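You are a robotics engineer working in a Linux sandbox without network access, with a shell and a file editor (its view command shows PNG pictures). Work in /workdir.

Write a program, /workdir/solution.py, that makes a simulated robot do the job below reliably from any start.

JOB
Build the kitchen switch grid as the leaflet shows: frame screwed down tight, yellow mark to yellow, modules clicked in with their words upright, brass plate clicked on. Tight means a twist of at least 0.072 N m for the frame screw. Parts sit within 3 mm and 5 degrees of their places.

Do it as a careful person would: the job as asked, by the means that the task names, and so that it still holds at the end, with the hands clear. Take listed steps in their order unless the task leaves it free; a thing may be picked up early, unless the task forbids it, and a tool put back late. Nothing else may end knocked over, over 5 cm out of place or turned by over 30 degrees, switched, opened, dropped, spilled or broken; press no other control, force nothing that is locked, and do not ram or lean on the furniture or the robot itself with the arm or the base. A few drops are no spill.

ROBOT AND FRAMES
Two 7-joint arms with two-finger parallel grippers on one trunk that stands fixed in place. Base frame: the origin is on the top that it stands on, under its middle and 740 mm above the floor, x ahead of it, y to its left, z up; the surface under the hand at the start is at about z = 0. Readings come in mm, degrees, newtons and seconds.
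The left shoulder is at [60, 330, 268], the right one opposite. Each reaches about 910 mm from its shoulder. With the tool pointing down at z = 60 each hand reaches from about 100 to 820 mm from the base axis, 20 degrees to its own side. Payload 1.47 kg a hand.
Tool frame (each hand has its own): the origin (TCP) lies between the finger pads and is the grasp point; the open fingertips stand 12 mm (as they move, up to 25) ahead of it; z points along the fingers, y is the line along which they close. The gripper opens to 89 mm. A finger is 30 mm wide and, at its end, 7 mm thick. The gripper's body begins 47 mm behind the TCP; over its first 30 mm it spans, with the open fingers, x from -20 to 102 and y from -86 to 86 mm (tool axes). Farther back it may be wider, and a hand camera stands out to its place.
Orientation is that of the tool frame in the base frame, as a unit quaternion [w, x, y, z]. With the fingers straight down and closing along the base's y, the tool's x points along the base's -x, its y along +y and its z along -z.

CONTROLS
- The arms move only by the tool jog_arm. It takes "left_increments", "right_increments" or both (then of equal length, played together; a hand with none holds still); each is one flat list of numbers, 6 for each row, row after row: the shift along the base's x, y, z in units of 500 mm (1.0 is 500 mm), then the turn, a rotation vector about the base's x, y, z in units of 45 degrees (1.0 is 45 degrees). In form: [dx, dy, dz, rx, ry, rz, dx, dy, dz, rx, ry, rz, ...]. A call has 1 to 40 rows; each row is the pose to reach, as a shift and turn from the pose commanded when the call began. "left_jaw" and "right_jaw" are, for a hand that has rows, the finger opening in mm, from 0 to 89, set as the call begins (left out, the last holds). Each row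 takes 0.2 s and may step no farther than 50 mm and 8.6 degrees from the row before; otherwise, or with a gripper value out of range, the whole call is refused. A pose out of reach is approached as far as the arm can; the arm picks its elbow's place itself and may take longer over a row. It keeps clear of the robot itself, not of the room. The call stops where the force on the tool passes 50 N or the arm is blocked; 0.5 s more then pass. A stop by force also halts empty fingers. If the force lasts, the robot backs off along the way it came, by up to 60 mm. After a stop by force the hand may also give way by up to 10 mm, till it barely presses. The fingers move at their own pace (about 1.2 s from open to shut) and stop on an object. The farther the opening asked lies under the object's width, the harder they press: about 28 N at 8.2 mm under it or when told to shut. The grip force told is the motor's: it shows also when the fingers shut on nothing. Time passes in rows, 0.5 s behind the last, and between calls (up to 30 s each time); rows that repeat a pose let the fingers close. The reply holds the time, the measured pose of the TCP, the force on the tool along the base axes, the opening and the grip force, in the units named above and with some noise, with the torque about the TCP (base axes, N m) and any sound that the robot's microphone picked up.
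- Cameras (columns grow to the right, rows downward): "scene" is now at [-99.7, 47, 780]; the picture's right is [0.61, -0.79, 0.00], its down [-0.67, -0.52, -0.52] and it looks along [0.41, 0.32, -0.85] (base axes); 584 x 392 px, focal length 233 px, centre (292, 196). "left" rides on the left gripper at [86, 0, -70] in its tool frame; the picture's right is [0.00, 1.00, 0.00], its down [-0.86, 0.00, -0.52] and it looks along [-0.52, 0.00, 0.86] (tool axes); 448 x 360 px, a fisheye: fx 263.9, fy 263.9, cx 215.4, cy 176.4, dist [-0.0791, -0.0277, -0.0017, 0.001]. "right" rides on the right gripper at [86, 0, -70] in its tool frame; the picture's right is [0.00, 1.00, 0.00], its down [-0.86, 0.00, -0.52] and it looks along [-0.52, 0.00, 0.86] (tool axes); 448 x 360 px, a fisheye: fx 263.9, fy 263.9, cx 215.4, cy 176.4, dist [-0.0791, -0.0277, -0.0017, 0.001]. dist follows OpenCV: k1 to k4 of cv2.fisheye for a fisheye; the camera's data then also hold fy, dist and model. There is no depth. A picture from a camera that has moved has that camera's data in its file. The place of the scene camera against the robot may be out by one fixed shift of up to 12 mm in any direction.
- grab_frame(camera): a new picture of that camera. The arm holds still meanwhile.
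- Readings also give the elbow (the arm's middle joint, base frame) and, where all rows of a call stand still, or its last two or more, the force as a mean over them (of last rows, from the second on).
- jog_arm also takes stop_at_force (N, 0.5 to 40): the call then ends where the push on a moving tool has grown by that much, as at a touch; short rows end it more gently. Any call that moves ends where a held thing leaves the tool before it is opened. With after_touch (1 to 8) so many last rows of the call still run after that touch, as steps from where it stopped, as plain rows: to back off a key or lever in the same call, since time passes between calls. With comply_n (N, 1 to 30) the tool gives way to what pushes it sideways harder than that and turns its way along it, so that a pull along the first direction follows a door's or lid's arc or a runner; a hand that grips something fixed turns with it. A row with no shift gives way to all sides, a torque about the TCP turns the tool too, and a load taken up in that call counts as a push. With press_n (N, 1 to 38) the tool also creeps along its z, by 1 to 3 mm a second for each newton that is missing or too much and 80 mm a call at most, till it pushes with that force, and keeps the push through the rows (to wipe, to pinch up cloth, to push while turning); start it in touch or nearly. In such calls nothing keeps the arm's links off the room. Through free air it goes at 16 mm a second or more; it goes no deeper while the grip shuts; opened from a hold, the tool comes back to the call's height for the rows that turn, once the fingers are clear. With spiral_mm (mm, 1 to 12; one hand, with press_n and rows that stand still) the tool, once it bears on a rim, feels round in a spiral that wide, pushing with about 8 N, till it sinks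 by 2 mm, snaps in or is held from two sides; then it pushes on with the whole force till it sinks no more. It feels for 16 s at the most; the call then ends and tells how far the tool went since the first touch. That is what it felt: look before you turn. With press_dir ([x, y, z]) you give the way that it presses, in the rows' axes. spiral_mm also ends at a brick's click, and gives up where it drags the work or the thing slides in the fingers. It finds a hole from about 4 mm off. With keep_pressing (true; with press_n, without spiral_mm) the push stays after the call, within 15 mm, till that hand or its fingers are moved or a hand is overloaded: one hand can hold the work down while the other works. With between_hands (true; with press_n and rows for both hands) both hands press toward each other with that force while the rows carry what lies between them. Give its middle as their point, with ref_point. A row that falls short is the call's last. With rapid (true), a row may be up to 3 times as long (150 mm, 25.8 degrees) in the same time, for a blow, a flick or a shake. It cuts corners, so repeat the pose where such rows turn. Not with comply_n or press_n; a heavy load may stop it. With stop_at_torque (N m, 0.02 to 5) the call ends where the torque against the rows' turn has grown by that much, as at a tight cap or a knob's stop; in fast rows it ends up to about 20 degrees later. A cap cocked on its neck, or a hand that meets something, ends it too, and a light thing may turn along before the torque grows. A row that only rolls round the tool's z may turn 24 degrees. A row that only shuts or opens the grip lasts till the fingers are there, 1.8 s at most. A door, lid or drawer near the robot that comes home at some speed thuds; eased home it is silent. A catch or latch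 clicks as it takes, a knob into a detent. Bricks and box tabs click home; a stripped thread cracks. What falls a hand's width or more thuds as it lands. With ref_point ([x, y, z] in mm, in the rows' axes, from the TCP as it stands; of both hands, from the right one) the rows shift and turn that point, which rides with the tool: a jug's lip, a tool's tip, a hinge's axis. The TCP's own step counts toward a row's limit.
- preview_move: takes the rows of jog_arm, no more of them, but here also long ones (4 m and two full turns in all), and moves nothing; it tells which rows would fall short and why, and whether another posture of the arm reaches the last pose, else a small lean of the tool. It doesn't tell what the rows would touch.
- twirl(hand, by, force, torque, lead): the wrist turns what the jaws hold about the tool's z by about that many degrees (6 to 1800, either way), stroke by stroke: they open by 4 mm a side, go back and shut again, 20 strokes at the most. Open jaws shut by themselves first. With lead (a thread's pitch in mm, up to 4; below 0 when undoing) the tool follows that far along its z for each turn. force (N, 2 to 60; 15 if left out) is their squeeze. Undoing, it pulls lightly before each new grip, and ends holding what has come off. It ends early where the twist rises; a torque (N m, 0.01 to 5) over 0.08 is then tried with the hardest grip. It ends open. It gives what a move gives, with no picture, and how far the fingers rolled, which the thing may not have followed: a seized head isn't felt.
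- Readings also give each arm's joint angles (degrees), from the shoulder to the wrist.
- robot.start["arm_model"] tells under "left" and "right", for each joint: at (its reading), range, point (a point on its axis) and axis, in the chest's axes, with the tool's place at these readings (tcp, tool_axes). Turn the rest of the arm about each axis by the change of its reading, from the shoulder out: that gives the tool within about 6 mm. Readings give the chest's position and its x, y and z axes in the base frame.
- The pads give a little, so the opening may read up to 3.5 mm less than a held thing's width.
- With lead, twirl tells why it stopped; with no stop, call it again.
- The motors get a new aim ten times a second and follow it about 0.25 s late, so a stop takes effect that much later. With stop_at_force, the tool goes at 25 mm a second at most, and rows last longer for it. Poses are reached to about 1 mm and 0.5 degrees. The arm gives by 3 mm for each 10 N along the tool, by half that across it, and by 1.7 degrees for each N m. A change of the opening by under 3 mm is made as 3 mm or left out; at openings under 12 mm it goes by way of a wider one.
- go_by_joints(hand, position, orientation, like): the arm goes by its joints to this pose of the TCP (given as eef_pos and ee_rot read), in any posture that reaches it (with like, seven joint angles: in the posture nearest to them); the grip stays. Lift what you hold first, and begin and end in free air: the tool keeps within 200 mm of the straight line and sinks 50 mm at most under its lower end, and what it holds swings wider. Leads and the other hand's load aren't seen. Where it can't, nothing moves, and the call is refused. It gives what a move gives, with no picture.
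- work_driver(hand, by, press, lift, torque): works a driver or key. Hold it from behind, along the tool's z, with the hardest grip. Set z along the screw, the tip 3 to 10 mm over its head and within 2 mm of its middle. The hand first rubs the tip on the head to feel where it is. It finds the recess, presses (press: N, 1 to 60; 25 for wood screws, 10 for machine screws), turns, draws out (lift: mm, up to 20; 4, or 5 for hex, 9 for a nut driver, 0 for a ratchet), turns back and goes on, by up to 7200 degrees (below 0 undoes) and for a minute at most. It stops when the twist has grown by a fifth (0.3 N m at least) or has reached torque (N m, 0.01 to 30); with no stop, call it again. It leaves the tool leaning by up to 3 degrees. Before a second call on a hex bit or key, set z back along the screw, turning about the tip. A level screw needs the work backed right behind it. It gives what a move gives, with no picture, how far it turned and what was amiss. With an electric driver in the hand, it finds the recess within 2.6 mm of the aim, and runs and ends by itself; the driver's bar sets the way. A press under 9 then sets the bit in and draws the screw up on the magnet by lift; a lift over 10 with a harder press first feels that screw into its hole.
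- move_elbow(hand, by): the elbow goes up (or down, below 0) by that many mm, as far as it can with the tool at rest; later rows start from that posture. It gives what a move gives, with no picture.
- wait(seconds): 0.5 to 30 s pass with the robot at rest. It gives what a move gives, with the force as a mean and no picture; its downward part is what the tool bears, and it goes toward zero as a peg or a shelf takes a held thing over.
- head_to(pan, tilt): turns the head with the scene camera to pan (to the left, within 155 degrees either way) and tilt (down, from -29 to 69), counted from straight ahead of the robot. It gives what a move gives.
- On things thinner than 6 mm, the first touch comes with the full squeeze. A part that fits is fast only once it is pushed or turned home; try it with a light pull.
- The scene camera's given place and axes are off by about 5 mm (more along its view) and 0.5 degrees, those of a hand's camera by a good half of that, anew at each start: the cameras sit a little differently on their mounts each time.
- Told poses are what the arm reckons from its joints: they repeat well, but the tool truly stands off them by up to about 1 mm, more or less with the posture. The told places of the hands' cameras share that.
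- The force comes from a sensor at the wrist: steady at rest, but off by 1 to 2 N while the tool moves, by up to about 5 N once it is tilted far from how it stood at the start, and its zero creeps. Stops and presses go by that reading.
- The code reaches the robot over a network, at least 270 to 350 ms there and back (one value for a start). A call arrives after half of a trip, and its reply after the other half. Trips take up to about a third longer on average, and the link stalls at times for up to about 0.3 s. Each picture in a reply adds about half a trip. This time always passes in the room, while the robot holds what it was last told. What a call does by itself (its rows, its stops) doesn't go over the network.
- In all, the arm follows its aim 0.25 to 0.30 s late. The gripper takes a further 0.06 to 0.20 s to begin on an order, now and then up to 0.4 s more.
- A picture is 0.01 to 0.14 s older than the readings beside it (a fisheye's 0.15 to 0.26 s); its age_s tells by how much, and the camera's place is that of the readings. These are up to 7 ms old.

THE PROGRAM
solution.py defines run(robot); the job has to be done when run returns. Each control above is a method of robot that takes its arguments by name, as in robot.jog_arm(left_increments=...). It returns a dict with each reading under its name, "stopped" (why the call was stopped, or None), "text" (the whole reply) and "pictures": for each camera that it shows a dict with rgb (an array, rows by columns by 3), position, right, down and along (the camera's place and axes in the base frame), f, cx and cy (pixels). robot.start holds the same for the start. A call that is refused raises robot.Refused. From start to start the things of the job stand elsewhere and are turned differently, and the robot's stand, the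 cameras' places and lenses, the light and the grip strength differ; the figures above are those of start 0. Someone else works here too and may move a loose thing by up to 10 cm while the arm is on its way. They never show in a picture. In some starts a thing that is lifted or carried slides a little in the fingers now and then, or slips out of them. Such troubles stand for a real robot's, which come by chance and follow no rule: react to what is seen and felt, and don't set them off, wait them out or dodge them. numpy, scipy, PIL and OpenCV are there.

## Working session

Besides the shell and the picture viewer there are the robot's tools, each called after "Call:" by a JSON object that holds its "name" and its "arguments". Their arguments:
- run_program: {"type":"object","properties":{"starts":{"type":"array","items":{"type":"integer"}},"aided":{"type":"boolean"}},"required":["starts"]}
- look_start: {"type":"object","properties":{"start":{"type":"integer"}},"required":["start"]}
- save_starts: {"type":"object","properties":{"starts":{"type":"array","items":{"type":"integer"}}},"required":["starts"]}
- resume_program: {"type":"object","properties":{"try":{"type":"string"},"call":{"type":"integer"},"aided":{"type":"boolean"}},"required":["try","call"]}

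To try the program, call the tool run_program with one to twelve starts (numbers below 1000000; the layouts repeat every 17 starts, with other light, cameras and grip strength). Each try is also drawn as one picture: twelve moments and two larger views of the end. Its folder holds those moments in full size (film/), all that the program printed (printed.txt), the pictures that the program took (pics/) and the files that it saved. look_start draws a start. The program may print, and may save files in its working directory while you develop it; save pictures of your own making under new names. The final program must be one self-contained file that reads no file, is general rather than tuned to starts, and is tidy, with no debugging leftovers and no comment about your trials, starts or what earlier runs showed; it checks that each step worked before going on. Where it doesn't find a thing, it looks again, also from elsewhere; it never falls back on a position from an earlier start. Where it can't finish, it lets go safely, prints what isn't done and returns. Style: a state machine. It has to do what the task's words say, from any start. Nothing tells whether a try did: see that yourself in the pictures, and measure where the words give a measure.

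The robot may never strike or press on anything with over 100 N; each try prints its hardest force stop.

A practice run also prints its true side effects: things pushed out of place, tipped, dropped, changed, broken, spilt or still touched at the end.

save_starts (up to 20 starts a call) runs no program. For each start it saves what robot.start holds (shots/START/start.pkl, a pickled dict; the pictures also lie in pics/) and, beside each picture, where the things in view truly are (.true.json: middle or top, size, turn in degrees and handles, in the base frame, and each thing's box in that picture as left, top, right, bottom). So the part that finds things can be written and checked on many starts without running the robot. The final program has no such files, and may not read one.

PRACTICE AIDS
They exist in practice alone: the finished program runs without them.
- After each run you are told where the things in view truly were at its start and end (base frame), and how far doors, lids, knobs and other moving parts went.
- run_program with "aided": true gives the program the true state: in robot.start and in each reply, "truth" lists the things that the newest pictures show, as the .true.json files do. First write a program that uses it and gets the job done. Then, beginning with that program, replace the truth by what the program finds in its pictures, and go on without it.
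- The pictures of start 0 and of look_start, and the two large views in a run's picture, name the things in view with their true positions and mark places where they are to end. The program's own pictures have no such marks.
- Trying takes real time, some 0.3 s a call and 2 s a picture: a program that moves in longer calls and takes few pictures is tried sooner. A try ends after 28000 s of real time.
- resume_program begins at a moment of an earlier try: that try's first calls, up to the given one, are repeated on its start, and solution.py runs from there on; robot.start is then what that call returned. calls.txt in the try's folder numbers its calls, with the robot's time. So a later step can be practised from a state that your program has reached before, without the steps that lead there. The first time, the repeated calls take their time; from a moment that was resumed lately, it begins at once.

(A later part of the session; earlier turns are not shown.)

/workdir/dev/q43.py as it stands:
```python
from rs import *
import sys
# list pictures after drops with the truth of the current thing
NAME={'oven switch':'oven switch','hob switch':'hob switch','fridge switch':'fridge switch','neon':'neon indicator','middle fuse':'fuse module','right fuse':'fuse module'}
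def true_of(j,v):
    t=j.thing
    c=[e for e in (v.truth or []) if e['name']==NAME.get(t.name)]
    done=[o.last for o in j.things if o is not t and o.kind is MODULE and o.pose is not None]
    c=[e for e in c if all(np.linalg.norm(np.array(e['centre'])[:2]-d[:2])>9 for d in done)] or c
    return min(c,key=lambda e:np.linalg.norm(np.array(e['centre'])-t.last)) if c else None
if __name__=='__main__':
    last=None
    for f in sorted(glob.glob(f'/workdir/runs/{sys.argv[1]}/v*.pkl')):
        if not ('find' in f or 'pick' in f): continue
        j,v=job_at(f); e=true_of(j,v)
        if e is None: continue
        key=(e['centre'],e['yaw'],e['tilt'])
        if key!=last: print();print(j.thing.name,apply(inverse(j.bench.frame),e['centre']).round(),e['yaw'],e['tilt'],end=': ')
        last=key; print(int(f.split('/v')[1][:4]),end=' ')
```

```bash
cd /workdir; cat src/s70*.py src/s80*.py
```

```text
# ---------------------------------------------------------------- fitting the parts

TIGHT = 0.2        # N m; well over the 0.072 that is asked and far from harming the thread
PITCH = 0.7        # of the screws
SNAPPED = 6.5      # a module that has not snapped in yet stands higher than this over its seat


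class Fitter:
    """The steps of the leaflet, each for a thing that a hand holds end-on."""

    def __init__(self, rig, bench, hands):
        self.rig, self.bench, self.hands = rig, bench, hands

    def side_view(self, hand, point):
        """The other hand's picture of a point, taken across this hand's own line of sight."""
        other, own = OTHER[hand], heading(-self.rig.tool(hand)[:3, 0])
        self.rig.jaws(other, 89)
        runs = [[eye_on(point, distance, own + yaw, tilt)] for distance, tilt in ((250, 25), (300, 20), (340, 5))
                for yaw in (90, -90, 65, -65, 115, -115, 40, -40, 140, -140)]
        try:
            self.rig.reach(other, runs, gap=25, together=True)
        except Refusal:
            return []
        return [self.bench.snap(other)]

    def come_over(self, thing, seat, above):
        """Carry a held thing to some way over its seat; gives the pose of the seat that suits the arm."""
        rig, bench, hand = self.rig, self.bench, thing.hand
        outward = bench.box[:3, 3] - rig.arms[hand].foot
        seats = sorted(bench.seats(thing.kind, seat), key=lambda T: -outward @ (T @ inverse(thing.in_hand))[:3, 0])
        runs = [[shift(z=z) @ T @ inverse(thing.in_hand) for z in (above + 35, -5)] for T in seats]
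        if rig.postures(hand, runs, skip=bench.built())[1].max() <= 0:
            raise Askew(f'the {hand} hand cannot fit the {thing.name} from this grip')
        seat = seats[rig.reach(hand, runs, skip=bench.built())]
        rig.move(hand, shift(z=above + 6) @ seat @ inverse(thing.in_hand))
        return seat

    def line_up(self, thing, place, above):
        """Bring a held thing to hang right over its seat; gives the tool's pose that would seat it."""
        rig, bench, hand = self.rig, self.bench, thing.hand
        seat = self.come_over(thing, place, above)
        goal = seat @ inverse(thing.in_hand)
        for _ in range(3):
            self.hands.check_hold(thing)
            views = [bench.snap(hand)] + self.side_view(hand, apply(seat, (0, 0, 15)))
            off = bench.measure_held(thing, views, True)[0]
            before, goal = goal, off @ seat @ inverse(thing.in_hand)
            if -goal[2, 2] < np.cos(np.radians(20)):
                raise Askew(f'the {thing.name} sits askew in the fingers')
            if not rig.allows(hand, shift(z=-12) @ goal):
                rig.park(OTHER[hand], rig.joints(hand))
            rig.move(hand, shift(z=above) @ goal, 10)
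            if np.less(apart(before, goal), (4, 3)).all():
                break
        return goal

    def feel_in(self, thing, goal, force, inside, stuck):
        """Lower a thing to a touch; feel round if it then stands more than 'inside' over its seat."""
        rig, hand = self.rig, thing.hand
        rig.touch(hand, shift(z=-4) @ goal, 3, 1.5)
        self.hands.check_hold(thing)
        if rig.over(hand, goal) > inside:
            rig.jog(hand, hold=2, press_n=force, spiral_mm=3, press_dir=[0, 0, -1])
        if rig.over(hand, goal) > stuck:
            rig.ease(hand)
            self.hands.withdraw(hand, 40)
            raise Trouble(f'the {thing.name} does not go into its place')

    def click_home(self, hand, goal):
        """Press ever harder till it clicks, with all that the arm may give if need be."""
        rig = self.rig
        clicked = any(rig.press(hand, force, rows, give) for force, rows, give
                      in ((5, 3, 2), (14, 8, 2), (26, 8, 3), (38, 8, 3), (38, 8, 1.5)))
        for _ in range(0 if clicked else 3):
            reply = rig.jog(hand, rig.tool(hand) @ shift(z=1.2), hold=2, comply_n=2)
            clicked = clicks(reply)
            if clicked or reply['stopped']:
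                break
        return clicked and rig.over(hand, goal) < SNAPPED

    def stand_over(self, point, opening, yaws, above=14):
        """Bring the nearer hand, empty, over a point of the assembly; gives it and its pose with the tips there."""
        rig, tips = self.rig, point + finger_reach(opening) * Z
        trouble = None
        for hand in sorted(HANDS, key=lambda h: np.linalg.norm(rig.tool(h)[:3, 3] - tips)):
            rig.jaws(hand, opening)
            goals = sorted((down(tips, yaw) for yaw in yaws), key=lambda T: apart(T, rig.tool(hand))[1])
            try:
                goal = goals[rig.reach(hand, [[shift(z=35) @ T, T] for T in goals], skip=self.bench.built())]
                rig.move(hand, shift(z=above) @ goal)
                return hand, goal
            except Refusal as refusal:
                trouble = refusal
        raise trouble

    def frame(self, thing):
        hand = thing.hand
        self.feel_in(thing, self.line_up(thing, thing.seat, 20), 6, 2, 2.5)
        self.rig.ease(hand)
        self.hands.let_go(thing)
        self.hands.withdraw(hand, 110)
        self.bench.frame = self.bench.see_seated(thing, hand)
        self.bench.lay(thing, self.bench.frame)

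    def screw(self, thing):
        """Feel the screw into its hole."""
        goal = self.line_up(thing, thing.seat, 27)
        self.feel_in(thing, goal, 3, 4.5, 12)
        self.rig.ease(thing.hand)
        self.bench.lay(thing, goal @ thing.in_hand)
        self.hands.let_go(thing, 20)

    def run_down(self, screw):
        """Turn a screw that stands in its hole down with the fingers."""
        rig = self.rig
        hand = min(HANDS, key=lambda h: np.linalg.norm(rig.tool(h)[:3, 3] - screw.last))

        def upright(position):
            return down(position, heading(-rig.tool(hand)[:3, 0]))

        goal = upright(screw.pose[:3, 3] + finger_reach(20) * Z)
        if apart(goal, rig.tool(hand))[0] < 20:
            rig.move(hand, shift(z=8) @ goal, 3)
        else:
            hand, goal = self.stand_over(screw.pose[:3, 3], 20, range(0, 360, 45))
        rig.touch(hand, shift(z=-4) @ goal, 2, 1)
        goal = shift(z=rig.over(hand, goal)) @ goal
        rig.move(hand, shift(z=3) @ goal)
        if abs(rig.jaws(hand, 0) - screw.grip.width) > 2:
            rig.jaws(hand, 20)
            self.hands.withdraw(hand, 40)
            self.bench.forget(screw)
            raise Trouble(f'the {screw.name} does not stand in its hole')
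        screw.done = True    # wherever the fingers leave off, the driver takes over
        for lead in (PITCH, PITCH / 10, PITCH / 10, PITCH / 10):    # lower down the fingers would meet the frame
            why = rig.call('twirl', hand=hand, by=950, force=15, lead=lead)['stopped'] or ''
            rig.aim[hand] = rig.tool(hand)
            if rig.width(hand) < 4 or any(float(twist) > 0.04 for twist in re.findall(r'([\d.]+) N m', why)):
                break
            rig.move(hand, upright(goal[:3, 3] + 1.3 * Z))
        rig.jaws(hand, 20)
        self.hands.withdraw(hand, 40)

    def tighten(self, driver, screw):
        rig, hand = self.rig, driver.hand
        for _ in range(4):
            goal = self.line_up(driver, np.add(screw.seat, (0, 0, 4)), 8)
            reply = rig.call('work_driver', hand=hand, by=2400, press=10, lift=4, torque=TIGHT)
            rig.aim[hand], low = rig.tool(hand), rig.over(hand, goal) < 2.5
            rig.move(hand, shift(z=30) @ rig.tool(hand), 10)
            if 'twist' in (reply['stopped'] or '') and low:
                return
        raise Trouble(f'the {screw.name} does not come tight')

    def module(self, thing):
        rig, hand = self.rig, thing.hand
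        goal = self.line_up(thing, thing.seat, 28)
        if word_below(thing, self.bench.snap(hand), rig.tool(hand) @ thing.in_hand) < 0:
            thing.in_hand = thing.in_hand @ turn(Z, 180)
            self.hands.withdraw(hand, 35)
            goal = self.line_up(thing, thing.seat, 28)
        self.feel_in(thing, goal, 8, 18, 18)
        clicked = self.click_home(hand, goal)
        rig.ease(hand)
        if not clicked and not (rig.touch(hand, shift(z=8) @ rig.tool(hand), 4) and rig.over(hand, goal) < SNAPPED):
            self.hands.withdraw(hand, 40)
            raise Trouble(f'the {thing.name} does not click in')
        self.hands.let_go(thing, 42)
        self.bench.lay(thing, self.bench.seats(MODULE, thing.seat)[0])
        self.hands.withdraw(hand)

    def plate(self, thing):
        """Let the plate down over the modules' heads."""
        hand = thing.hand
        goal = self.line_up(thing, thing.seat, 24)
        self.rig.touch(hand, goal, 3, 1)
        self.hands.let_go(thing, 44)
        self.bench.lay(thing, goal @ thing.in_hand)
        self.hands.withdraw(hand, 40)

    def press_plate(self, thing):
        """Push on the plate's middle with shut fingers; if it lies on the heads, drag and rub it into place first."""
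        rig, lying = self.rig, flat(*thing.pose[:2, 3], heading(thing.pose[:3, 0]))
        seat = min(self.bench.seats(PLATE, thing.seat), key=lambda T: apart(T, lying)[1])
        lying[2, 3] = seat[2, 3]
        hand, start = self.stand_over(lying[:3, 3], 0, heading(lying[:3, 0]) + np.array([0, 180]), 22)
        goal = seat @ inverse(lying) @ start
        self.bench.forget(thing)
        rig.touch(hand, shift(z=-2) @ start, 3, 1)
        rig.press(hand, 4, 3)
        if rig.over(hand, goal) > 4:
            rig.jog(hand, shift(z=rig.over(hand, goal)) @ goal, 1.5, 2, press_n=5)
        for radius in (1.0, 2.0, 3.0):
            if rig.over(hand, goal) > 4:
                rig.rub(hand, radius, 5)
        clicked = rig.over(hand, goal) < 4 and self.click_home(hand, goal)
        self.hands.withdraw(hand, 110)
        if not clicked:
            raise Trouble('the plate does not click on')
        self.bench.lay(thing, self.bench.see_seated(thing, hand))


# ---------------------------------------------------------------- the state machine

class State(Enum):
    FIND_BOX = auto()
    SURVEY = auto()
    NEXT = auto()
    FIND = auto()
    PICK = auto()
    HAND_OVER = auto()
    SHIFT = auto()
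    RAKE = auto()
    FIT = auto()
    SECURE = auto()
    PUT_BACK = auto()
    RECOVER = auto()
    GIVE_UP = auto()
    CLEAR = auto()
    END = auto()


MOST_TROUBLES, MOST_TURNS = 16, 70     # in one step of the leaflet


class Job:
    """Each state is a method that does its part, checks it and names the next state."""

    def __init__(self, robot):
        self.rig = Rig(robot)
        self.things = leaflet_steps()
        self.bench = Bench(self.rig, self.things)
        self.hands = Hands(self.rig, self.bench)
        self.fitter = Fitter(self.rig, self.bench, self.hands)
        self.thing = self.trouble = None
        self.troubles, self.turns, self.surveyed, self.tight = 0, 0, False, []

    def run(self, state=State.FIND_BOX):
        while state is not State.END:
            try:
                state = getattr(self, state.name.lower())()
            except (Trouble, ValueError, IndexError) as trouble:    # the last two: a picture made no sense
                print(f'{state.name}: {trouble}')
                self.trouble, self.troubles = trouble, self.troubles + 1
                state = {State.GIVE_UP: State.CLEAR, State.CLEAR: State.END}.get(
                    state, State.RECOVER if self.troubles < MOST_TROUBLES else State.GIVE_UP)
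        self.report()

    def report(self):
        undone = [f'{thing.name} not fitted' for thing in self.things if not thing.done and thing.kind is not DRIVER]
        undone += [f'{screw.name} not tight' for screw in self.loose_screws()]
        undone += [f'{thing.name} not put back' for thing in self.things if thing.kind is DRIVER and self.astray(thing)]
        print('Not done: ' + ', '.join(undone) if undone else 'The switch grid is built.')

    def loose_screws(self):
        return [thing for thing in self.things if thing.kind is SCREW and thing not in self.tight]

    @staticmethod
    def astray(tool):
        if tool.home is None or tool.pose is None:
            return tool.home is not None
        return np.linalg.norm(apply(tool.pose, DRIVER_CENTRE) - apply(tool.home, DRIVER_CENTRE)) > 40 \
            or tool.pose[:3, 2] @ tool.home[:3, 2] < np.cos(np.radians(22))

    def find_box(self):
        for pan, tilt in ((None, None), (0, 58), (35, 58), (-35, 58), (0, 40)):
            if pan is not None:
                self.rig.call('head_to', pan=pan, tilt=tilt)
            if self.bench.spot_box(self.bench.snap('scene')):
                return State.SURVEY
        raise Trouble('the box and the leaflet are not in sight')

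    def survey(self):
        bench, views = self.bench, []
        for hand in HANDS:
            ahead = heading(bench.box[:3, 3] - self.rig.arms[hand].foot)
            for yaw, tilt in ((-110, 0), (-30, -5), (40, 5), (110, -10)):
                views += bench.look(apply(bench.box, (0, 0, 45)), 215, tilt, (ahead + yaw, ahead + 0.7 * yaw), (hand,))
        views += bench.sweep()
        bench.calibrate(views)
        bench.survey(views)
        self.surveyed = True
        return State.NEXT

    def next(self):
        """Choose what to do from how the first unfinished thing lies or is held."""
        thing = next((thing for thing in self.things
                      if not thing.done or thing.kind is DRIVER and self.astray(thing)), None)
        if thing is not self.thing:
            self.thing, self.troubles, self.turns = thing, 0, 0
        self.turns += 1
        if thing is None:
            return State.CLEAR
        if self.turns > MOST_TURNS:
            return State.GIVE_UP
        if thing.hand is None:
            if thing.pose is not None and thing.rest is None:
                return State.SECURE
            if thing.pose is None:
                return State.FIND
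            return State.RAKE if thing.tries_at(thing.last) % 3 == 2 else State.PICK
        if thing.grip.use == 'fit':
            return State.HAND_OVER if thing.done else State.FIT
        if thing.done:
            return State.PUT_BACK if self.hands.can_put_back(thing, thing.hand, thing.grip) else State.SHIFT
        return State.HAND_OVER if thing.grip.use == 'pass' else State.SHIFT

    def find(self):
        thing = self.thing
        self.bench.find(thing)
        if thing.kind is PLATE and np.linalg.norm(thing.last - apply(self.bench.frame, thing.seat)) < 45:
            thing.rest = None    # it lies on the modules, from where it is pushed into place
        return State.NEXT

    def pick(self):
        self.hands.pick(self.thing)
        return State.NEXT

    def hand_over(self):
        self.hands.hand_over(self.thing)
        return State.NEXT

    def shift(self):
        self.hands.set_aside(self.thing)
        return State.NEXT

    def rake(self):
        thing = self.thing
        thing.home = thing.pose if thing.home is None else thing.home
        thing.tries += (thing.last,)
        try:
            if thing.kind not in PANELS:
                self.hands.rake(thing)
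            elif thing.pose[2, 2] < np.cos(np.radians(12)):
                self.hands.push_off(thing)
        finally:
            self.bench.forget(thing)
        return State.NEXT

    def fit(self):
        thing, fitter = self.thing, self.fitter
        if thing.kind is DRIVER:
            for screw in self.loose_screws():
                fitter.tighten(thing, screw)
                self.tight.append(screw)
        else:
            {FRAME: fitter.frame, SCREW: fitter.screw, MODULE: fitter.module, PLATE: fitter.plate}[thing.kind](thing)
        thing.done = thing.kind not in (SCREW, PLATE)
        return State.NEXT

    def secure(self):
        """Fasten a screw or the plate, which the hand has only put in place."""
        (self.fitter.run_down if self.thing.kind is SCREW else self.fitter.press_plate)(self.thing)
        self.thing.done = True
        return State.NEXT

    def put_back(self):
        self.hands.put_down(self.thing, homes(self.thing), DRIVER.rests[0])
        return State.NEXT

    def recover(self):
        """Get the hands free, and see whether the thing is still in them."""
        rig, thing = self.rig, self.thing
        if not self.surveyed:
            return State.FIND_BOX
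        rig.call('wait', seconds=0.5)
        thing.misses += 1
        if thing.hand and not self.hands.holds(thing):
            self.hands.let_go(thing)
        for hand in HANDS:
            rig.ease(hand)
            rig.aim[hand] = rig.tool(hand)
            if min(rig.room_gap(hand, None)[0], rig.arm_gap(hand, None)[0]) < 12:
                rig.jog(hand, rig.tool(hand) @ shift(z=-45), 15)
        if thing.hand and (isinstance(self.trouble, Askew) or thing.misses % 3 == 0):
            return State.SHIFT
        if thing.rest and thing.doubted(thing.last):
            self.bench.forget(thing)
        elif isinstance(self.trouble, HemmedIn):
            return State.RAKE
        return State.NEXT

    def give_up(self):
        """Put down what is held: in a free place, or else right where it is."""
        for put_down in (self.hands.set_aside, self.hands.lower):
            if self.thing and self.hands.holds(self.thing):
                with contextlib.suppress(Refusal, Askew):
                    put_down(self.thing)
        return State.CLEAR

    def clear(self):
        for hand in HANDS:
            self.rig.park(hand, self.rig.joints(OTHER[hand]))
        return State.END


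def run(robot):
    Job(robot).run()
```

```bash
cd /workdir/dev; cat q40.py; timeout 300 python3 q40.py 2>&1 | tail -90
```

```text
import glob,re
for f in sorted(glob.glob('/workdir/runs/0[2345]*/log.txt')):
    L=open(f).read().split('\n')
    for i,l in enumerate(L):
        if "'stop_at_force': 3, 'd': [0.0, 0.0, -31.0" in l or "'stop_at_force': 3, 'd': [-0.0, 0.0, -31.0" in l or re.search(r"'stop_at_force': 3, 'd': \[-?0.0, -?0.0, -31.0",l):
            pos=lambda s:[float(x) for x in re.search(r"\} \[([^\]]*)\]",s).group(1).split(',')]
            j=i-1
            while 'jog_a' not in L[j]: j-=1
            a,b=pos(L[j]),pos(l)
            out=f"{f.split('/')[-2]:14s} {l.split()[0]:>4s} over {b[2]-(a[2]-27):5.1f} dxy {b[0]-a[0]:4.1f} {b[1]-a[1]:4.1f}"
            if 'spiral' in L[i+1]:
                c=pos(L[i+1]); t=int(L[i+1].split()[1][1:])-int(l.split()[1][1:])
                out+=f" -> over {c[2]-(a[2]-27):5.1f} dxy {c[0]-a[0]:4.1f} {c[1]-a[1]:4.1f} {t}s "+L[i+1].split('hand): ')[-1][:30]
            tw=[]
            for k in range(i,min(i+22,len(L))):
                if 'twirl' in L[k]: tw.append(str(int(L[k].split()[1][1:])-int([x for x in L[:k] if ' t' in x and x.split()[0].isdigit() and x.split()[1][0]=='t'][-1].split()[1][1:])))
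            print(out,'|',','.join(tw))
031_start23      98 over   3.7 dxy -0.8  0.5 | 60,68
031_start23     143 over   7.1 dxy  0.2  0.4 -> over   3.1 dxy -0.9  0.7 8s it sank and bears again, or is | 61,59
031_start24     126 over   7.4 dxy  0.0 -0.2 -> over   3.5 dxy -1.1  0.7 7s it sank and bears again, or is | 60,59
031_start24     172 over  19.8 dxy  0.3 -0.2 -> over   7.2 dxy -0.7  0.1 5s it sank and bears again, or is | 61,70
031_start26     104 over   5.3 dxy  0.6  0.2 -> over   4.8 dxy  0.2  0.8 9s it sank and bears again, or is | 60,58
031_start27     101 over   4.2 dxy -0.3 -0.6 | 61,75
031_start27     145 over   4.1 dxy -0.2  0.2 -> over   8.6 dxy  2.0  3.7 10s the held thing left the tool;  | 60,66
031_start31     106 over   3.8 dxy  0.5  0.0 | 60,58
031_start31     148 over   8.6 dxy  0.7 -0.2 -> over   4.5 dxy  0.0  1.0 7s it sank and bears again, or is | 61,58
031_start33     100 over   4.1 dxy  0.4  0.8 | 62,60
031_start33     188 over   5.3 dxy  0.1 -0.7 -> over   5.4 dxy -0.2 -1.1 17s   189 t558 jog_a l {'press_n': | 61,59
032_start18      92 over   4.3 dxy  0.6  0.0 | 61,68
032_start18     129 over   2.7 dxy  0.1  0.2 | 60,59
032_start19      93 over   4.6 dxy  0.1  0.0 -> over   4.6 dxy -0.2 -0.4 17s   94 t247 jog_a r {'press_n':  | 60,58
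032_start19     137 over  20.6 dxy -0.3  0.7 -> over   7.9 dxy -0.4 -0.7 5s it sank and bears again, or is | 61,61,26
032_start21      99 over  20.1 dxy  0.6  0.9 -> over   3.9 dxy  1.3  2.4 9s it sank and bears again, or is | 60,57
032_start21     139 over   7.1 dxy  0.9 -0.5 -> over   3.3 dxy  0.0 -0.3 6s it sank and bears again, or is | 60,64,13
032_start24     117 over   7.9 dxy -0.1  0.4 -> over   4.3 dxy -0.4 -1.1 7s it sank and bears again, or is | 60,59
032_start24     158 over   4.2 dxy -0.4 -0.1 | 61,60
032_start26     120 over   3.1 dxy  0.0 -0.1 | 61,67
032_start26     200 over   4.1 dxy  0.2 -0.8 | 61,60
032_start29      98 over   8.6 dxy  0.3 -0.9 -> over   5.0 dxy  0.6 -1.2 5s it sank and bears again, or is | 61,59
032_start29     140 over   4.0 dxy  0.8  0.1 | 60,61
032_start30     120 over   5.3 dxy  0.4  0.3 -> over   8.1 dxy -3.9 -2.9 13s the held thing left the tool;  | 60,60
032_start30     163 over   5.4 dxy  0.7  0.2 -> over   5.4 dxy  0.7  0.1 5s it sank and bears again, or is | 60,49
032_start34      93 over   3.9 dxy  0.0 -0.3 | 52,79,60,20
032_start34     138 over   3.2 dxy -0.4  0.8 | 61,60,39
032_start35      92 over  19.2 dxy  0.0 -0.3 -> over   3.7 dxy  1.7 -0.9 7s it sank and bears again, or is | 60,58
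032_start35     167 over   4.6 dxy -0.6  0.8 -> over   5.0 dxy -1.3  0.6 17s   168 t520 jog_a r {'press_n': | 60,58
032_start36      94 over   5.9 dxy  0.6  0.7 -> over   1.9 dxy -0.6 -1.0 6s it sank and bears again, or is | 60,57
032_start36     136 over   3.4 dxy -0.1 -0.3 | 60,57
032_start37     139 over   4.5 dxy  0.2 -0.2 -> over   4.5 dxy  0.2 -0.4 6s it sank and bears again, or is | 59,66
032_start37     179 over   4.0 dxy -0.5 -0.1 | 61,70
032_start38      96 over   4.2 dxy  0.2  0.3 | 61,62,27
032_start38     142 over   8.1 dxy  0.5 -0.9 -> over   4.7 dxy -0.8 -0.8 8s it sank and bears again, or is | 60,48
033_start39     232 over  17.1 dxy -0.4  0.0 -> over   1.3 dxy  0.7 -0.4 6s it sank and bears again, or is | 60,60,21,61
033_start39     416 over   3.9 dxy  0.5  0.0 | 59,59
033_start46     339 over   4.3 dxy -0.4 -0.7 -> over   5.2 dxy -0.7 -0.3 15s it sank and bears again, or is | 60,58
033_start49     149 over   7.7 dxy  0.7 -0.3 -> over   3.6 dxy  2.0 -0.7 8s it sank and bears again, or is | 59,59
033_start49     222 over   2.9 dxy  0.1  0.7 | 60,58
037_start56     178 over   1.7 dxy  0.8 -0.6 | 61,67
037_start56     297 over   5.1 dxy  0.6  0.2 -> over   5.0 dxy  0.5  0.3 6s it sank and bears again, or is | 61,59
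037_start59     203 over   8.2 dxy  0.3 -0.1 -> over   4.1 dxy -1.1 -0.1 7s it sank and bears again, or is | 60,72
037_start59     369 over  20.1 dxy -0.4 -0.2 -> over   3.8 dxy -0.1 -0.6 5s it sank and bears again, or is | 60,59
037_start62     239 over  18.2 dxy  0.0 -0.1 -> over   5.9 dxy -1.5  1.5 6s it sank and bears again, or is | 59,69
037_start66     210 over   4.3 dxy  0.8  0.0 -> over   4.2 dxy  0.8  0.1 4s it sank and bears again, or is | 60,57
037_start66     364 over  18.9 dxy -0.1  0.2 -> over   2.6 dxy  0.7  0.8 5s it sank and bears again, or is | 59,59
038_start100     93 over   5.8 dxy  0.0 -0.3 -> over   2.1 dxy  0.9 -0.5 5s it sank and bears again, or is | 60,58
038_start100    131 over   5.1 dxy  0.7 -0.3 -> over   1.3 dxy  0.9 -1.6 7s it sank and bears again, or is | 60,59
038_start101    100 over  19.9 dxy  0.7 -0.8 -> over   3.8 dxy  1.2 -2.0 12s it sank and bears again, or is | 62,60,61,20
038_start101    180 over  20.5 dxy -0.1 -0.4 -> over   4.6 dxy -2.1 -1.3 8s it sank and bears again, or is | 60,59
038_start102     93 over   7.1 dxy  0.7  0.1 -> over   2.8 dxy  0.3  1.1 6s it sank and bears again, or is | 52,61,67,3
038_start102    142 over   3.1 dxy -0.5  0.5 | 60,67
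038_start103    111 over   3.5 dxy  0.4  0.8 | 60,56
038_start103    151 over   7.3 dxy  0.1 -0.1 -> over   3.7 dxy  0.9  0.3 4s it sank and bears again, or is | 61,59
038_start104     91 over   3.3 dxy -0.3  0.4 | 62,76,76,60
038_start104    133 over   7.3 dxy  0.3  0.2 -> over   3.2 dxy -1.0 -0.4 7s it sank and bears again, or is | 62,60
038_start105     93 over   3.5 dxy -0.2 -0.8 | 61,60,59,34
038_start105    137 over   3.2 dxy -0.2 -0.4 | 60,59
038_start107     91 over   8.8 dxy  0.4  0.1 -> over   4.9 dxy  1.8  0.4 7s it sank and bears again, or is | 60,76
038_start107    167 over   4.3 dxy -0.1  0.6 -> over   4.2 dxy -0.4  0.7 7s it sank and bears again, or is | 61,70
038_start108     91 over   6.8 dxy  0.4  0.7 -> over   2.8 dxy -0.6 -0.4 7s it sank and bears again, or is | 62,57
038_start108    132 over  19.9 dxy -0.2 -0.1 -> over   3.6 dxy -0.6  2.2 7s it sank and bears again, or is | 60,60
038_start109     95 over   7.6 dxy  0.2 -0.3 -> over   3.6 dxy -2.0  0.2 7s it sank and bears again, or is | 60,67,61,63
038_start109    141 over   6.4 dxy  0.7 -0.2 -> over   6.4 dxy  0.8 -0.5 5s it sank and bears again, or is | 59,59
040_start85     112 over   5.4 dxy -0.6  0.4 -> over   5.5 dxy -0.7  0.4 3s it sank and bears again, or is | 51,58
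040_start85     176 over   3.7 dxy  0.4  0.7 | 60,58
040_start87     141 over   9.0 dxy  0.4 -0.9 -> over   5.5 dxy  1.0 -0.8 6s it sank and bears again, or is | 61,58
040_start87     183 over   4.4 dxy  0.0 -0.4 | 61,60
040_start88     121 over   2.9 dxy -0.2 -0.1 | 59,58
040_start88     163 over   2.6 dxy -0.3 -0.8 | 60,57
040_start95     115 over   2.8 dxy  1.1 -0.3 | 61,57
040_start95     156 over   7.0 dxy  0.7 -0.1 -> over   3.6 dxy  0.2 -0.9 6s it sank and bears again, or is | 60,59
047_start110    102 over   5.3 dxy  0.3 -1.0 -> over   5.3 dxy -0.7 -1.4 8s the force on the tool passed i | 61,59
047_start110    142 over  16.6 dxy  0.2 -0.1 -> over   2.7 dxy  1.3 -0.8 5s it sank and bears again, or is | 61,60,3,2
050_start105    114 over   7.5 dxy -0.2 -0.4 -> over   3.7 dxy -0.3 -1.0 6s it sank and bears again, or is | 60,61
050_start105    158 over   3.5 dxy  0.2 -0.8 | 60,58
050_start106    114 over  19.2 dxy -0.3 -0.2 -> over   3.9 dxy  0.0  0.5 5s it sank and bears again, or is | 60,59
050_start106    160 over   6.5 dxy  0.0 -0.2 -> over   6.6 dxy -0.1 -0.1 5s it sank and bears again, or is | 60,58
050_start108    114 over   8.3 dxy  0.2  0.7 -> over   4.6 dxy  0.4 -0.6 7s it sank and bears again, or is | 60,59
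050_start108    204 over  20.5 dxy  0.6 -0.6 -> over   4.7 dxy  0.0  0.6 6s it sank and bears again, or is | 61,60
050_start110    114 over   2.5 dxy -0.9 -0.4 | 61,59
050_start110    153 over   5.2 dxy  0.4 -0.9 -> over   5.1 dxy  0.5 -0.9 4s it sank and bears again, or is | 61,58
050_start112    123 over   3.3 dxy  0.2 -0.2 | 61,59
050_start112    166 over   3.6 dxy  0.3 -0.5 | 61,71,13
050_start118    148 over   8.2 dxy  0.2  0.3 -> over   4.3 dxy  0.7  1.3 4s it sank and bears again, or is | 60,68,69,3
055_start121    119 over  21.9 dxy  0.0  0.2 -> over   5.8 dxy -0.3  0.5 8s it sank and bears again, or is | 62,58
055_start121    162 over   4.5 dxy -0.6 -0.4 -> over   4.6 dxy -2.3 -2.6 18s   163 t515 jog_a r {'press_n': | 62,60
055_start126     97 over   2.8 dxy  0.0 -0.2 | 60,59
055_start126    139 over   7.1 dxy  0.7  0.6 -> over   3.2 dxy -0.7 -0.2 9s it sank and bears again, or is | 60,69
```

```bash
cd /workdir/dev; cat hook.py ed.py build_drop2.sh; cat q44.py; cat rs.py; nproc
```

```text
# ---- development hooks (never part of the final program)
import pickle as _pk, time as _time, traceback as _tb, base64 as _b64
_log = open('log.txt', 'w')
_S = dict(n=0, job=None, truth={}, k=0)
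def _say(*a):
    print(*a, file=_log, flush=True)
def _r(v, d=1): return np.round(np.asarray(v, float), d).tolist()
def _err(A, B):
    D = inverse(B) @ A; return _r(np.r_[D[:3, 3], np.degrees(Rotation.from_matrix(D[:3, :3]).as_rotvec())])
_call = Rig.call
def _call2(self, control, **k):
    try: r = _call(self, control, **k)
    except Trouble as e:
        _say('   REFUSED', control, e); raise
    _S['n'] += 1
    if control == 'preview_move':
        _say(f"  {_S['n']} preview", r['text'][:200]); return r
    if control == 'grab_frame':
        _S['truth'] = r.get('truth'); return r
    h = k.get('hand') or ('left' if 'left_increments' in k else 'right')
    o = {a: (round(b, 2) if isinstance(b, float) else b) for a, b in k.items() if a not in ('hand', 'position', 'orientation', 'like') and 'incr' not in a}
    if h + '_increments' in k: o['d'] = _r(np.array(k[h + '_increments'][-6:]) * [500, 500, 500, 45, 45, 45])
    extra = [l for l in r['text'].split('\n') if not l.startswith(('left_', 'right_', 'chest', 'head', 't:', 'stopped', 'truth', 'stops so', 'left joints', 'right joints'))]
    _say(f"  {_S['n']} t{r['t']:.0f} {control[:5]} {h[0]}", o, _r(r[h + '_eef_pos']), 'F', r[h + '_force'], 'Tz', r[h + '_ft_torque'][2], 'w', r[h + '_grip_width'], (r['stopped'] or '')[:110], *([_r(r[h + '_joint angles'], 0)] if control == 'twirl' else []), ' '.join(extra)[:260])
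    st = [l for l in r['text'].split('\n') if l.startswith('stops so')]
    if st and st != _S.get('st'):
        _S['st'] = st; _say('!! FORCE', st[0]); print('FORCE', _S['n'], control, o, st[0])
    return r
Rig.call = _call2
def _state(job):
    ts = job.things; ks = lambda t: (t.kind.rests.index(t.rest) if t.rest in t.kind.rests else None)
    return dict(things=[dict(pose=t.pose, rest=ks(t), last=t.last, home=t.home, hand=t.hand, in_hand=t.in_hand, done=t.done,
                             grip=t.grip and dict(vars(t.grip))) for t in ts], boxes=job.rig.room.boxes, mounts=dict(job.rig.mounts),
                camera_shift=job.rig.camera_shift, aim=dict(job.rig.aim), load=dict(job.rig.load), pit=dict(job.rig.pit), box=job.bench.box, leaflet=job.bench.leaflet,
                frame=job.bench.frame, tight=[ts.index(t) for t in job.tight], cur=ts.index(job.thing) if job.thing else None,
                arms={h: vars(a) for h, a in job.rig.arms.items()},
                read={k: v for k, v in job.rig.now.items() if k not in ('pictures', 'text', 'truth', 'arm_model')})
def _restore(job, d):
    for t, e in zip(job.things, d['things']):
        vars(t).update(e); t.rest = None if e['rest'] is None else t.kind.rests[e['rest']]; t.grip = e['grip'] and Grip(**e['grip'])
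    rig, b = job.rig, job.bench
    rig.room.boxes = d['boxes']; rig.mounts.update(d['mounts']); rig.camera_shift = d['camera_shift']; rig.aim = dict(d['aim']); rig.load = dict(d['load']); rig.pit = dict(d.get('pit') or dict.fromkeys(HANDS))
    for h in HANDS: vars(rig.arms[h]).update(d['arms'][h])
    b.box, b.leaflet, b.frame = d['box'], d['leaflet'], d['frame']; job.tight = [job.things[i] for i in d['tight']]
    job.thing = None if d['cur'] is None else job.things[d['cur']]; job.surveyed = True
_snap = Bench.snap
def _snap2(self, camera):
    pic = self.rig.call('grab_frame', camera=camera)['pictures'][camera]
    d = dict(pic); d.update(cam=camera, truth=_S['truth'], state=_state(_S['job'])); d['read'] = d['state']['read']
    _pk.dump(d, open(f"v{_S['n']:04d}_{_S['tag']}.pkl", 'wb')); _say(f"  {_S['n']} snap {camera}")
    return View(self.rig, camera, pic)
Bench.snap = _snap2
def _wrap_state(name):
    f = getattr(Job, name)
    def g(self):
        _S['job'], _S['tag'] = self, name + ('_' + self.thing.name.replace(' ', '') if self.thing else '')
        if name != 'next':
            _say(f"== {_S['tag']} call {_S['n']} cpu {_time.process_time():.0f}")
            _pk.dump(_state(self), open(f"s{_S['n']:04d}_{_S['tag']}.st", 'wb'))
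        try: return f(self)
        except Trouble as e:
            _say('!! TROUBLE', type(e).__name__, e); raise
        except Exception:
            _say(_tb.format_exc()); print(_tb.format_exc()[-500:]); return State.END
    setattr(Job, name, g)
for _s in State:
    if _s is not State.END: _wrap_state(_s.name.lower())
_settle = Bench.settle
def _settle2(self, thing, views, point, *a):
    r = _settle(self, thing, views, point, *a); kind = thing.kind
    if self.things[0].home is not None or len(views) == 1: _say('   settle', round(r[0], 2), 'rest', kind.rests.index(r[2]), _r(apply(r[1], (0, 0, kind.middle)) - point), round(heading((r[1] @ inverse(r[2].pose))[:3, 0])))
    return r
Bench.settle = _settle2
_mh = Bench.measure_held
def _mh2(self, thing, views, over):
    before = thing.in_hand; r = _mh(self, thing, views, over); tool = views[0].tools[thing.hand]; T = tool @ thing.in_hand
    p = thing.grip.tool
    _say('   held', 'vs nominal', _err(thing.in_hand @ p, pose()), 'change', _err(thing.in_hand, before), 'offs', [_r(apply(o, T[:3, 3]) - T[:3, 3]) + [round(heading(o[:3, 0]), 2)] for o in r],
         'like', [round(float(likeness(thing.kind.shape, [v], o @ inverse(r[0]) @ T)[0]), 2) for v, o in zip(views, r)])
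    return r
Bench.measure_held = _mh2
_wb = word_below
def word_below(*a):
    r = _wb(*a); _say('   word', round(float(r), 2)); return r
_pick = Hands.hover
def _hover(self, thing):
    h, g, l = _pick(self, thing); T = thing.pose @ g.tool
    _say('   grip', h, g.use, g.width, g.opening, 'lean', round(float(np.degrees(np.arccos(min(1, -T[2, 2]))))), _r(thing.last), l); return h, g, l
Hands.hover = _hover
_RESUME = None
def run(robot):
    if _RESUME:
        d, first = _pk.loads(_b64.b64decode(_RESUME))
        class _Arm(Arm):
            def __init__(self, *a): self.foot = np.zeros(3)
        globals()['Arm'] = _Arm
        st = robot.start; st.setdefault('arm_model', dict.fromkeys(HANDS))
        for k, v in d['read'].items(): st.setdefault(k, v)
        pics = st.setdefault('pictures', {})
        for h in HANDS: pics.setdefault(h, dict(right=X, down=Y, along=Z, position=X))
        job = Job(robot); _restore(job, d)
        if first.endswith('!'):
            t0, nx = job.thing, job.next
            job.next = lambda: State.END if t0.hand and t0.grip.use == 'fit' and _S['n'] > 3 else nx()
        job.run(State[first.rstrip('!')])
    else:
        job = Job(robot); job.run()
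    print('sim', job.rig.now['t'], 'calls', _S['n'])
def sub(f,*pairs):
    p='/workdir/'+f if '/' in f else __import__('glob').glob(f'/workdir/src/{f}*.py')[0]
    s=open(p).read()
    for a,b in zip(pairs[::2],pairs[1::2]):
        assert s.count(a)==1,(f,s.count(a),a[:70])
        s=s.replace(a,b)
    open(p,'w').write(s)
def between(f,a,b,new):
    p=__import__('glob').glob(f'/workdir/src/{f}*.py')[0];s=open(p).read()
    assert s.count(a)==1,(f,a);i=s.index(a);k=len(s) if b is None else s.index(b,i)
    open(p,'w').write(s[:i]+new+s[k:])
#!/bin/bash
# build_drop.sh "{'*':1}" [state.st STATE]
cd /workdir; spec="$1"; shift; dev/build.sh dev "$@"; sed "s/DROPSPEC/$spec/" dev/drop2.py >> solution.py; python3 -m py_compile solution.py
from q43 import *
import time
def case(run,calls,truthfrom=None):
    vs=[]
    for n in calls:
        j,v=job_at(glob.glob(f'/workdir/runs/{run}/v{n:04d}*')[0]); vs.append(v)
    t=j.thing; e=true_of(j,v); j.bench.forget(t); t0=time.time()
    p=np.array(e['centre'])+np.random.default_rng(n).normal(0,3,3)
    like,T,rest=j.bench.settle(t,vs,p,9)
    c=apply(T,(0,0,-3))
    print(f"{t.name:13s} {str(calls):22s} like {like:.2f} rest {MODULE.rests.index(rest)} err {(c-e['centre']).round(0)} tilt {np.degrees(np.arccos(T[2,2])):.0f} true {e['tilt']} yaw {wrap(heading(T[:3,0])-e['yaw'],180):.0f} {time.time()-t0:.1f}s",flush=True)
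    return j,vs,T
if __name__=='__main__':
  for cs in ((41,45,49),(82,84,89),(162,164,172),(237,239,251),(344,346,350),(375,377,381),(443,445,449),(472,474,482),(587,589,593),(688,690,695),(722,724,728)):
    for sel in (cs[1:2],cs[:2],cs): case('057_start126',sel)
from data import *
from h1 import toolof,TN,MID
src=open('hook.py').read()
exec(src[src.index('def _restore'):src.index('_snap = ')])
_J={}
def job_at(f):
    """job restored to the state saved with picture f, and its view"""
    d=load(f)
    if 'j' not in _J: _J['j']=Job(R(load('/workdir/shots/1/start.pkl')))
    j=_J['j'];import copy as c;_restore(j,c.deepcopy(d['state']));j.rig.now=d['read']
    v=View(j.rig,d['cam'],d);v.rgb=d['rgb'];v.truth=d.get('truth');v.f=f;v.mounts=dict(v.mounts)
    return j,v
def pics(run,pat): return sorted(glob.glob(f'/workdir/runs/{run}/v*{pat}*.pkl'))
def job_st(f):
    d=load(f);n=int(f.split('start')[1].split('/')[0])
    j=Job(R(load('/workdir/shots/1/start.pkl')));import copy as c;_restore(j,c.deepcopy(d));j.rig.now=d['read'];return j
2
```

```bash
cd /workdir; sed -n '195,225p' runs/051_start126/calls.txt | cut -c1-260; ls runs/051_start126; sed -n '1,400p' runs/047_start110/log.txt | grep -n -A12 '^  101 ' | cut -c1-420; grep -h "FORCE" runs/*/log.txt | sort | uniq -c | head -20
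```

```text
195 603.5 s jog_arm
196 605.4 s jog_arm
197 607.3 s jog_arm
198 611.1 s go_by_joints
199 612.5 s go_by_joints
200 614.1 s go_by_joints
201 615.5 s jog_arm
202 615.8 s grab_frame
203 618.8 s jog_arm
204 623.8 s go_by_joints
205 624.2 s grab_frame
206 624.9 s preview_move
207 626.1 s jog_arm
208 628.5 s jog_arm
209 632.9 s jog_arm
210 634.6 s jog_arm
211 635.8 s jog_arm
212 638.7 s jog_arm
213 640.0 s jog_arm
214 642.1 s jog_arm
215 649.7 s twirl
216 651.0 s jog_arm
217 721.9 s twirl
218 723.2 s jog_arm
219 784.7 s twirl
220 786.0 s jog_arm
221 788.4 s twirl
222 790.3 s jog_arm
223 791.8 s jog_arm
224 795.8 s go_by_joints
225 798.7 s jog_arm
calls.txt
film
film.png
pics
printed.txt
solution.py
116:  101 t254 jog_a r {'d': [-0.2, -0.2, -6.9, -0.3, 0.5, -0.1]} [605.6, -39.3, 108.8] F [-0.1, 0.3, -0.4] Tz -0.01 w 8.8  
117-  102 t258 jog_a r {'stop_at_force': 3, 'd': [0.0, 0.0, -31.0, -0.0, 0.0, 0.0]} [605.9, -40.3, 87.1] F [-0.2, -0.4, 0.3] Tz -0.01 w 8.8 stopped in row 18 (right hand): the force on the tool changed by as much as was asked; the commanded pose now  
118-  103 t266 jog_a r {'press_n': 3, 'spiral_mm': 3, 'press_dir': [0, 0, -1], 'd': [0.0, 0.0, 0.0, 0.0, 0.0, 0.0]} [604.9, -40.7, 87.1] F [0.7, -0.7, 1.0] Tz -0.01 w 8.8 stopped in row 3 (right hand): the force on the tool passed its limit at 50 N (the readings are from after the the right tool went since the first touch: [-0.9, -0.5, 0.0]
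119-  104 t268 jog_a r {'right_jaw': 20.0, 'd': [0.0, 0.0, 0.0, 0.0, 0.0, 0.0]} [605.4, -40.4, 87.4] F [0.1, 0.4, 0.0] Tz 0.0 w 19.6  
120-== secure_leftscrew call 104 cpu 34
121-  105 t270 jog_a r {'d': [0.5, 0.8, 7.0, -0.1, -0.3, 0.0]} [605.9, -40.2, 94.9] F [0.0, 0.0, -0.4] Tz -0.01 w 19.6  
122-  106 t272 jog_a r {'stop_at_force': 2, 'd': [0.0, 0.0, -12.0, 0.0, 0.0, 0.0]} [606.1, -40.0, 87.4] F [0.0, -0.1, -0.3] Tz 0.0 w 19.6 stopped in row 10 (right hand): the force on the tool changed by as much as was asked; the commanded pose now  
123-  107 t274 jog_a r {'d': [-0.7, 0.1, 3.0, -0.1, -0.3, 0.0]} [604.9, -40.2, 90.4] F [-0.1, 0.2, -0.4] Tz -0.01 w 19.6  
124-  108 t276 jog_a r {'right_jaw': 0.0, 'd': [0.0, 0.0, 0.0, 0.0, 0.0, 0.0]} [605.5, -40.9, 90.1] F [1.2, -2.4, -0.3] Tz -0.02 w 8.8  
125-  109 t337 twirl r {'by': 950, 'force': 15, 'lead': 0.7} [606.4, -40.7, 88.6] F [0.2, -0.2, -0.5] Tz -0.01 w 14.3  [29.0, 36.0, -2.0, 90.0, 1.0, 53.0, 48.0] fingers rolled: 950.0 strokes: 7
126-  110 t338 jog_a r {'d': [-1.0, 0.8, 0.1, -0.2, 0.6, -0.0]} [605.0, -39.9, 88.7] F [0.1, 0.2, -0.1] Tz -0.01 w 14.3  
127-  111 t397 twirl r {'by': 950, 'force': 15, 'lead': 0.07} [606.1, -40.7, 87.2] F [0.5, 0.1, 0.1] Tz 0.0 w 14.7 it turns too hard, or the strokes slip, at about 0.12 N m [31.0, 37.0, -5.0, 89.0, 4.0, 54.0, 72.0] fingers rolled: 732.0 strokes: 7
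128-  112 t398 jog_a r {'d': [0.1, -0.4, 40.0, 0.0, 0.0, 0.0]} [606.4, -41.0, 127.4] F [0.4, 0.3, 0.0] Tz 0.0 w 14.7  
```

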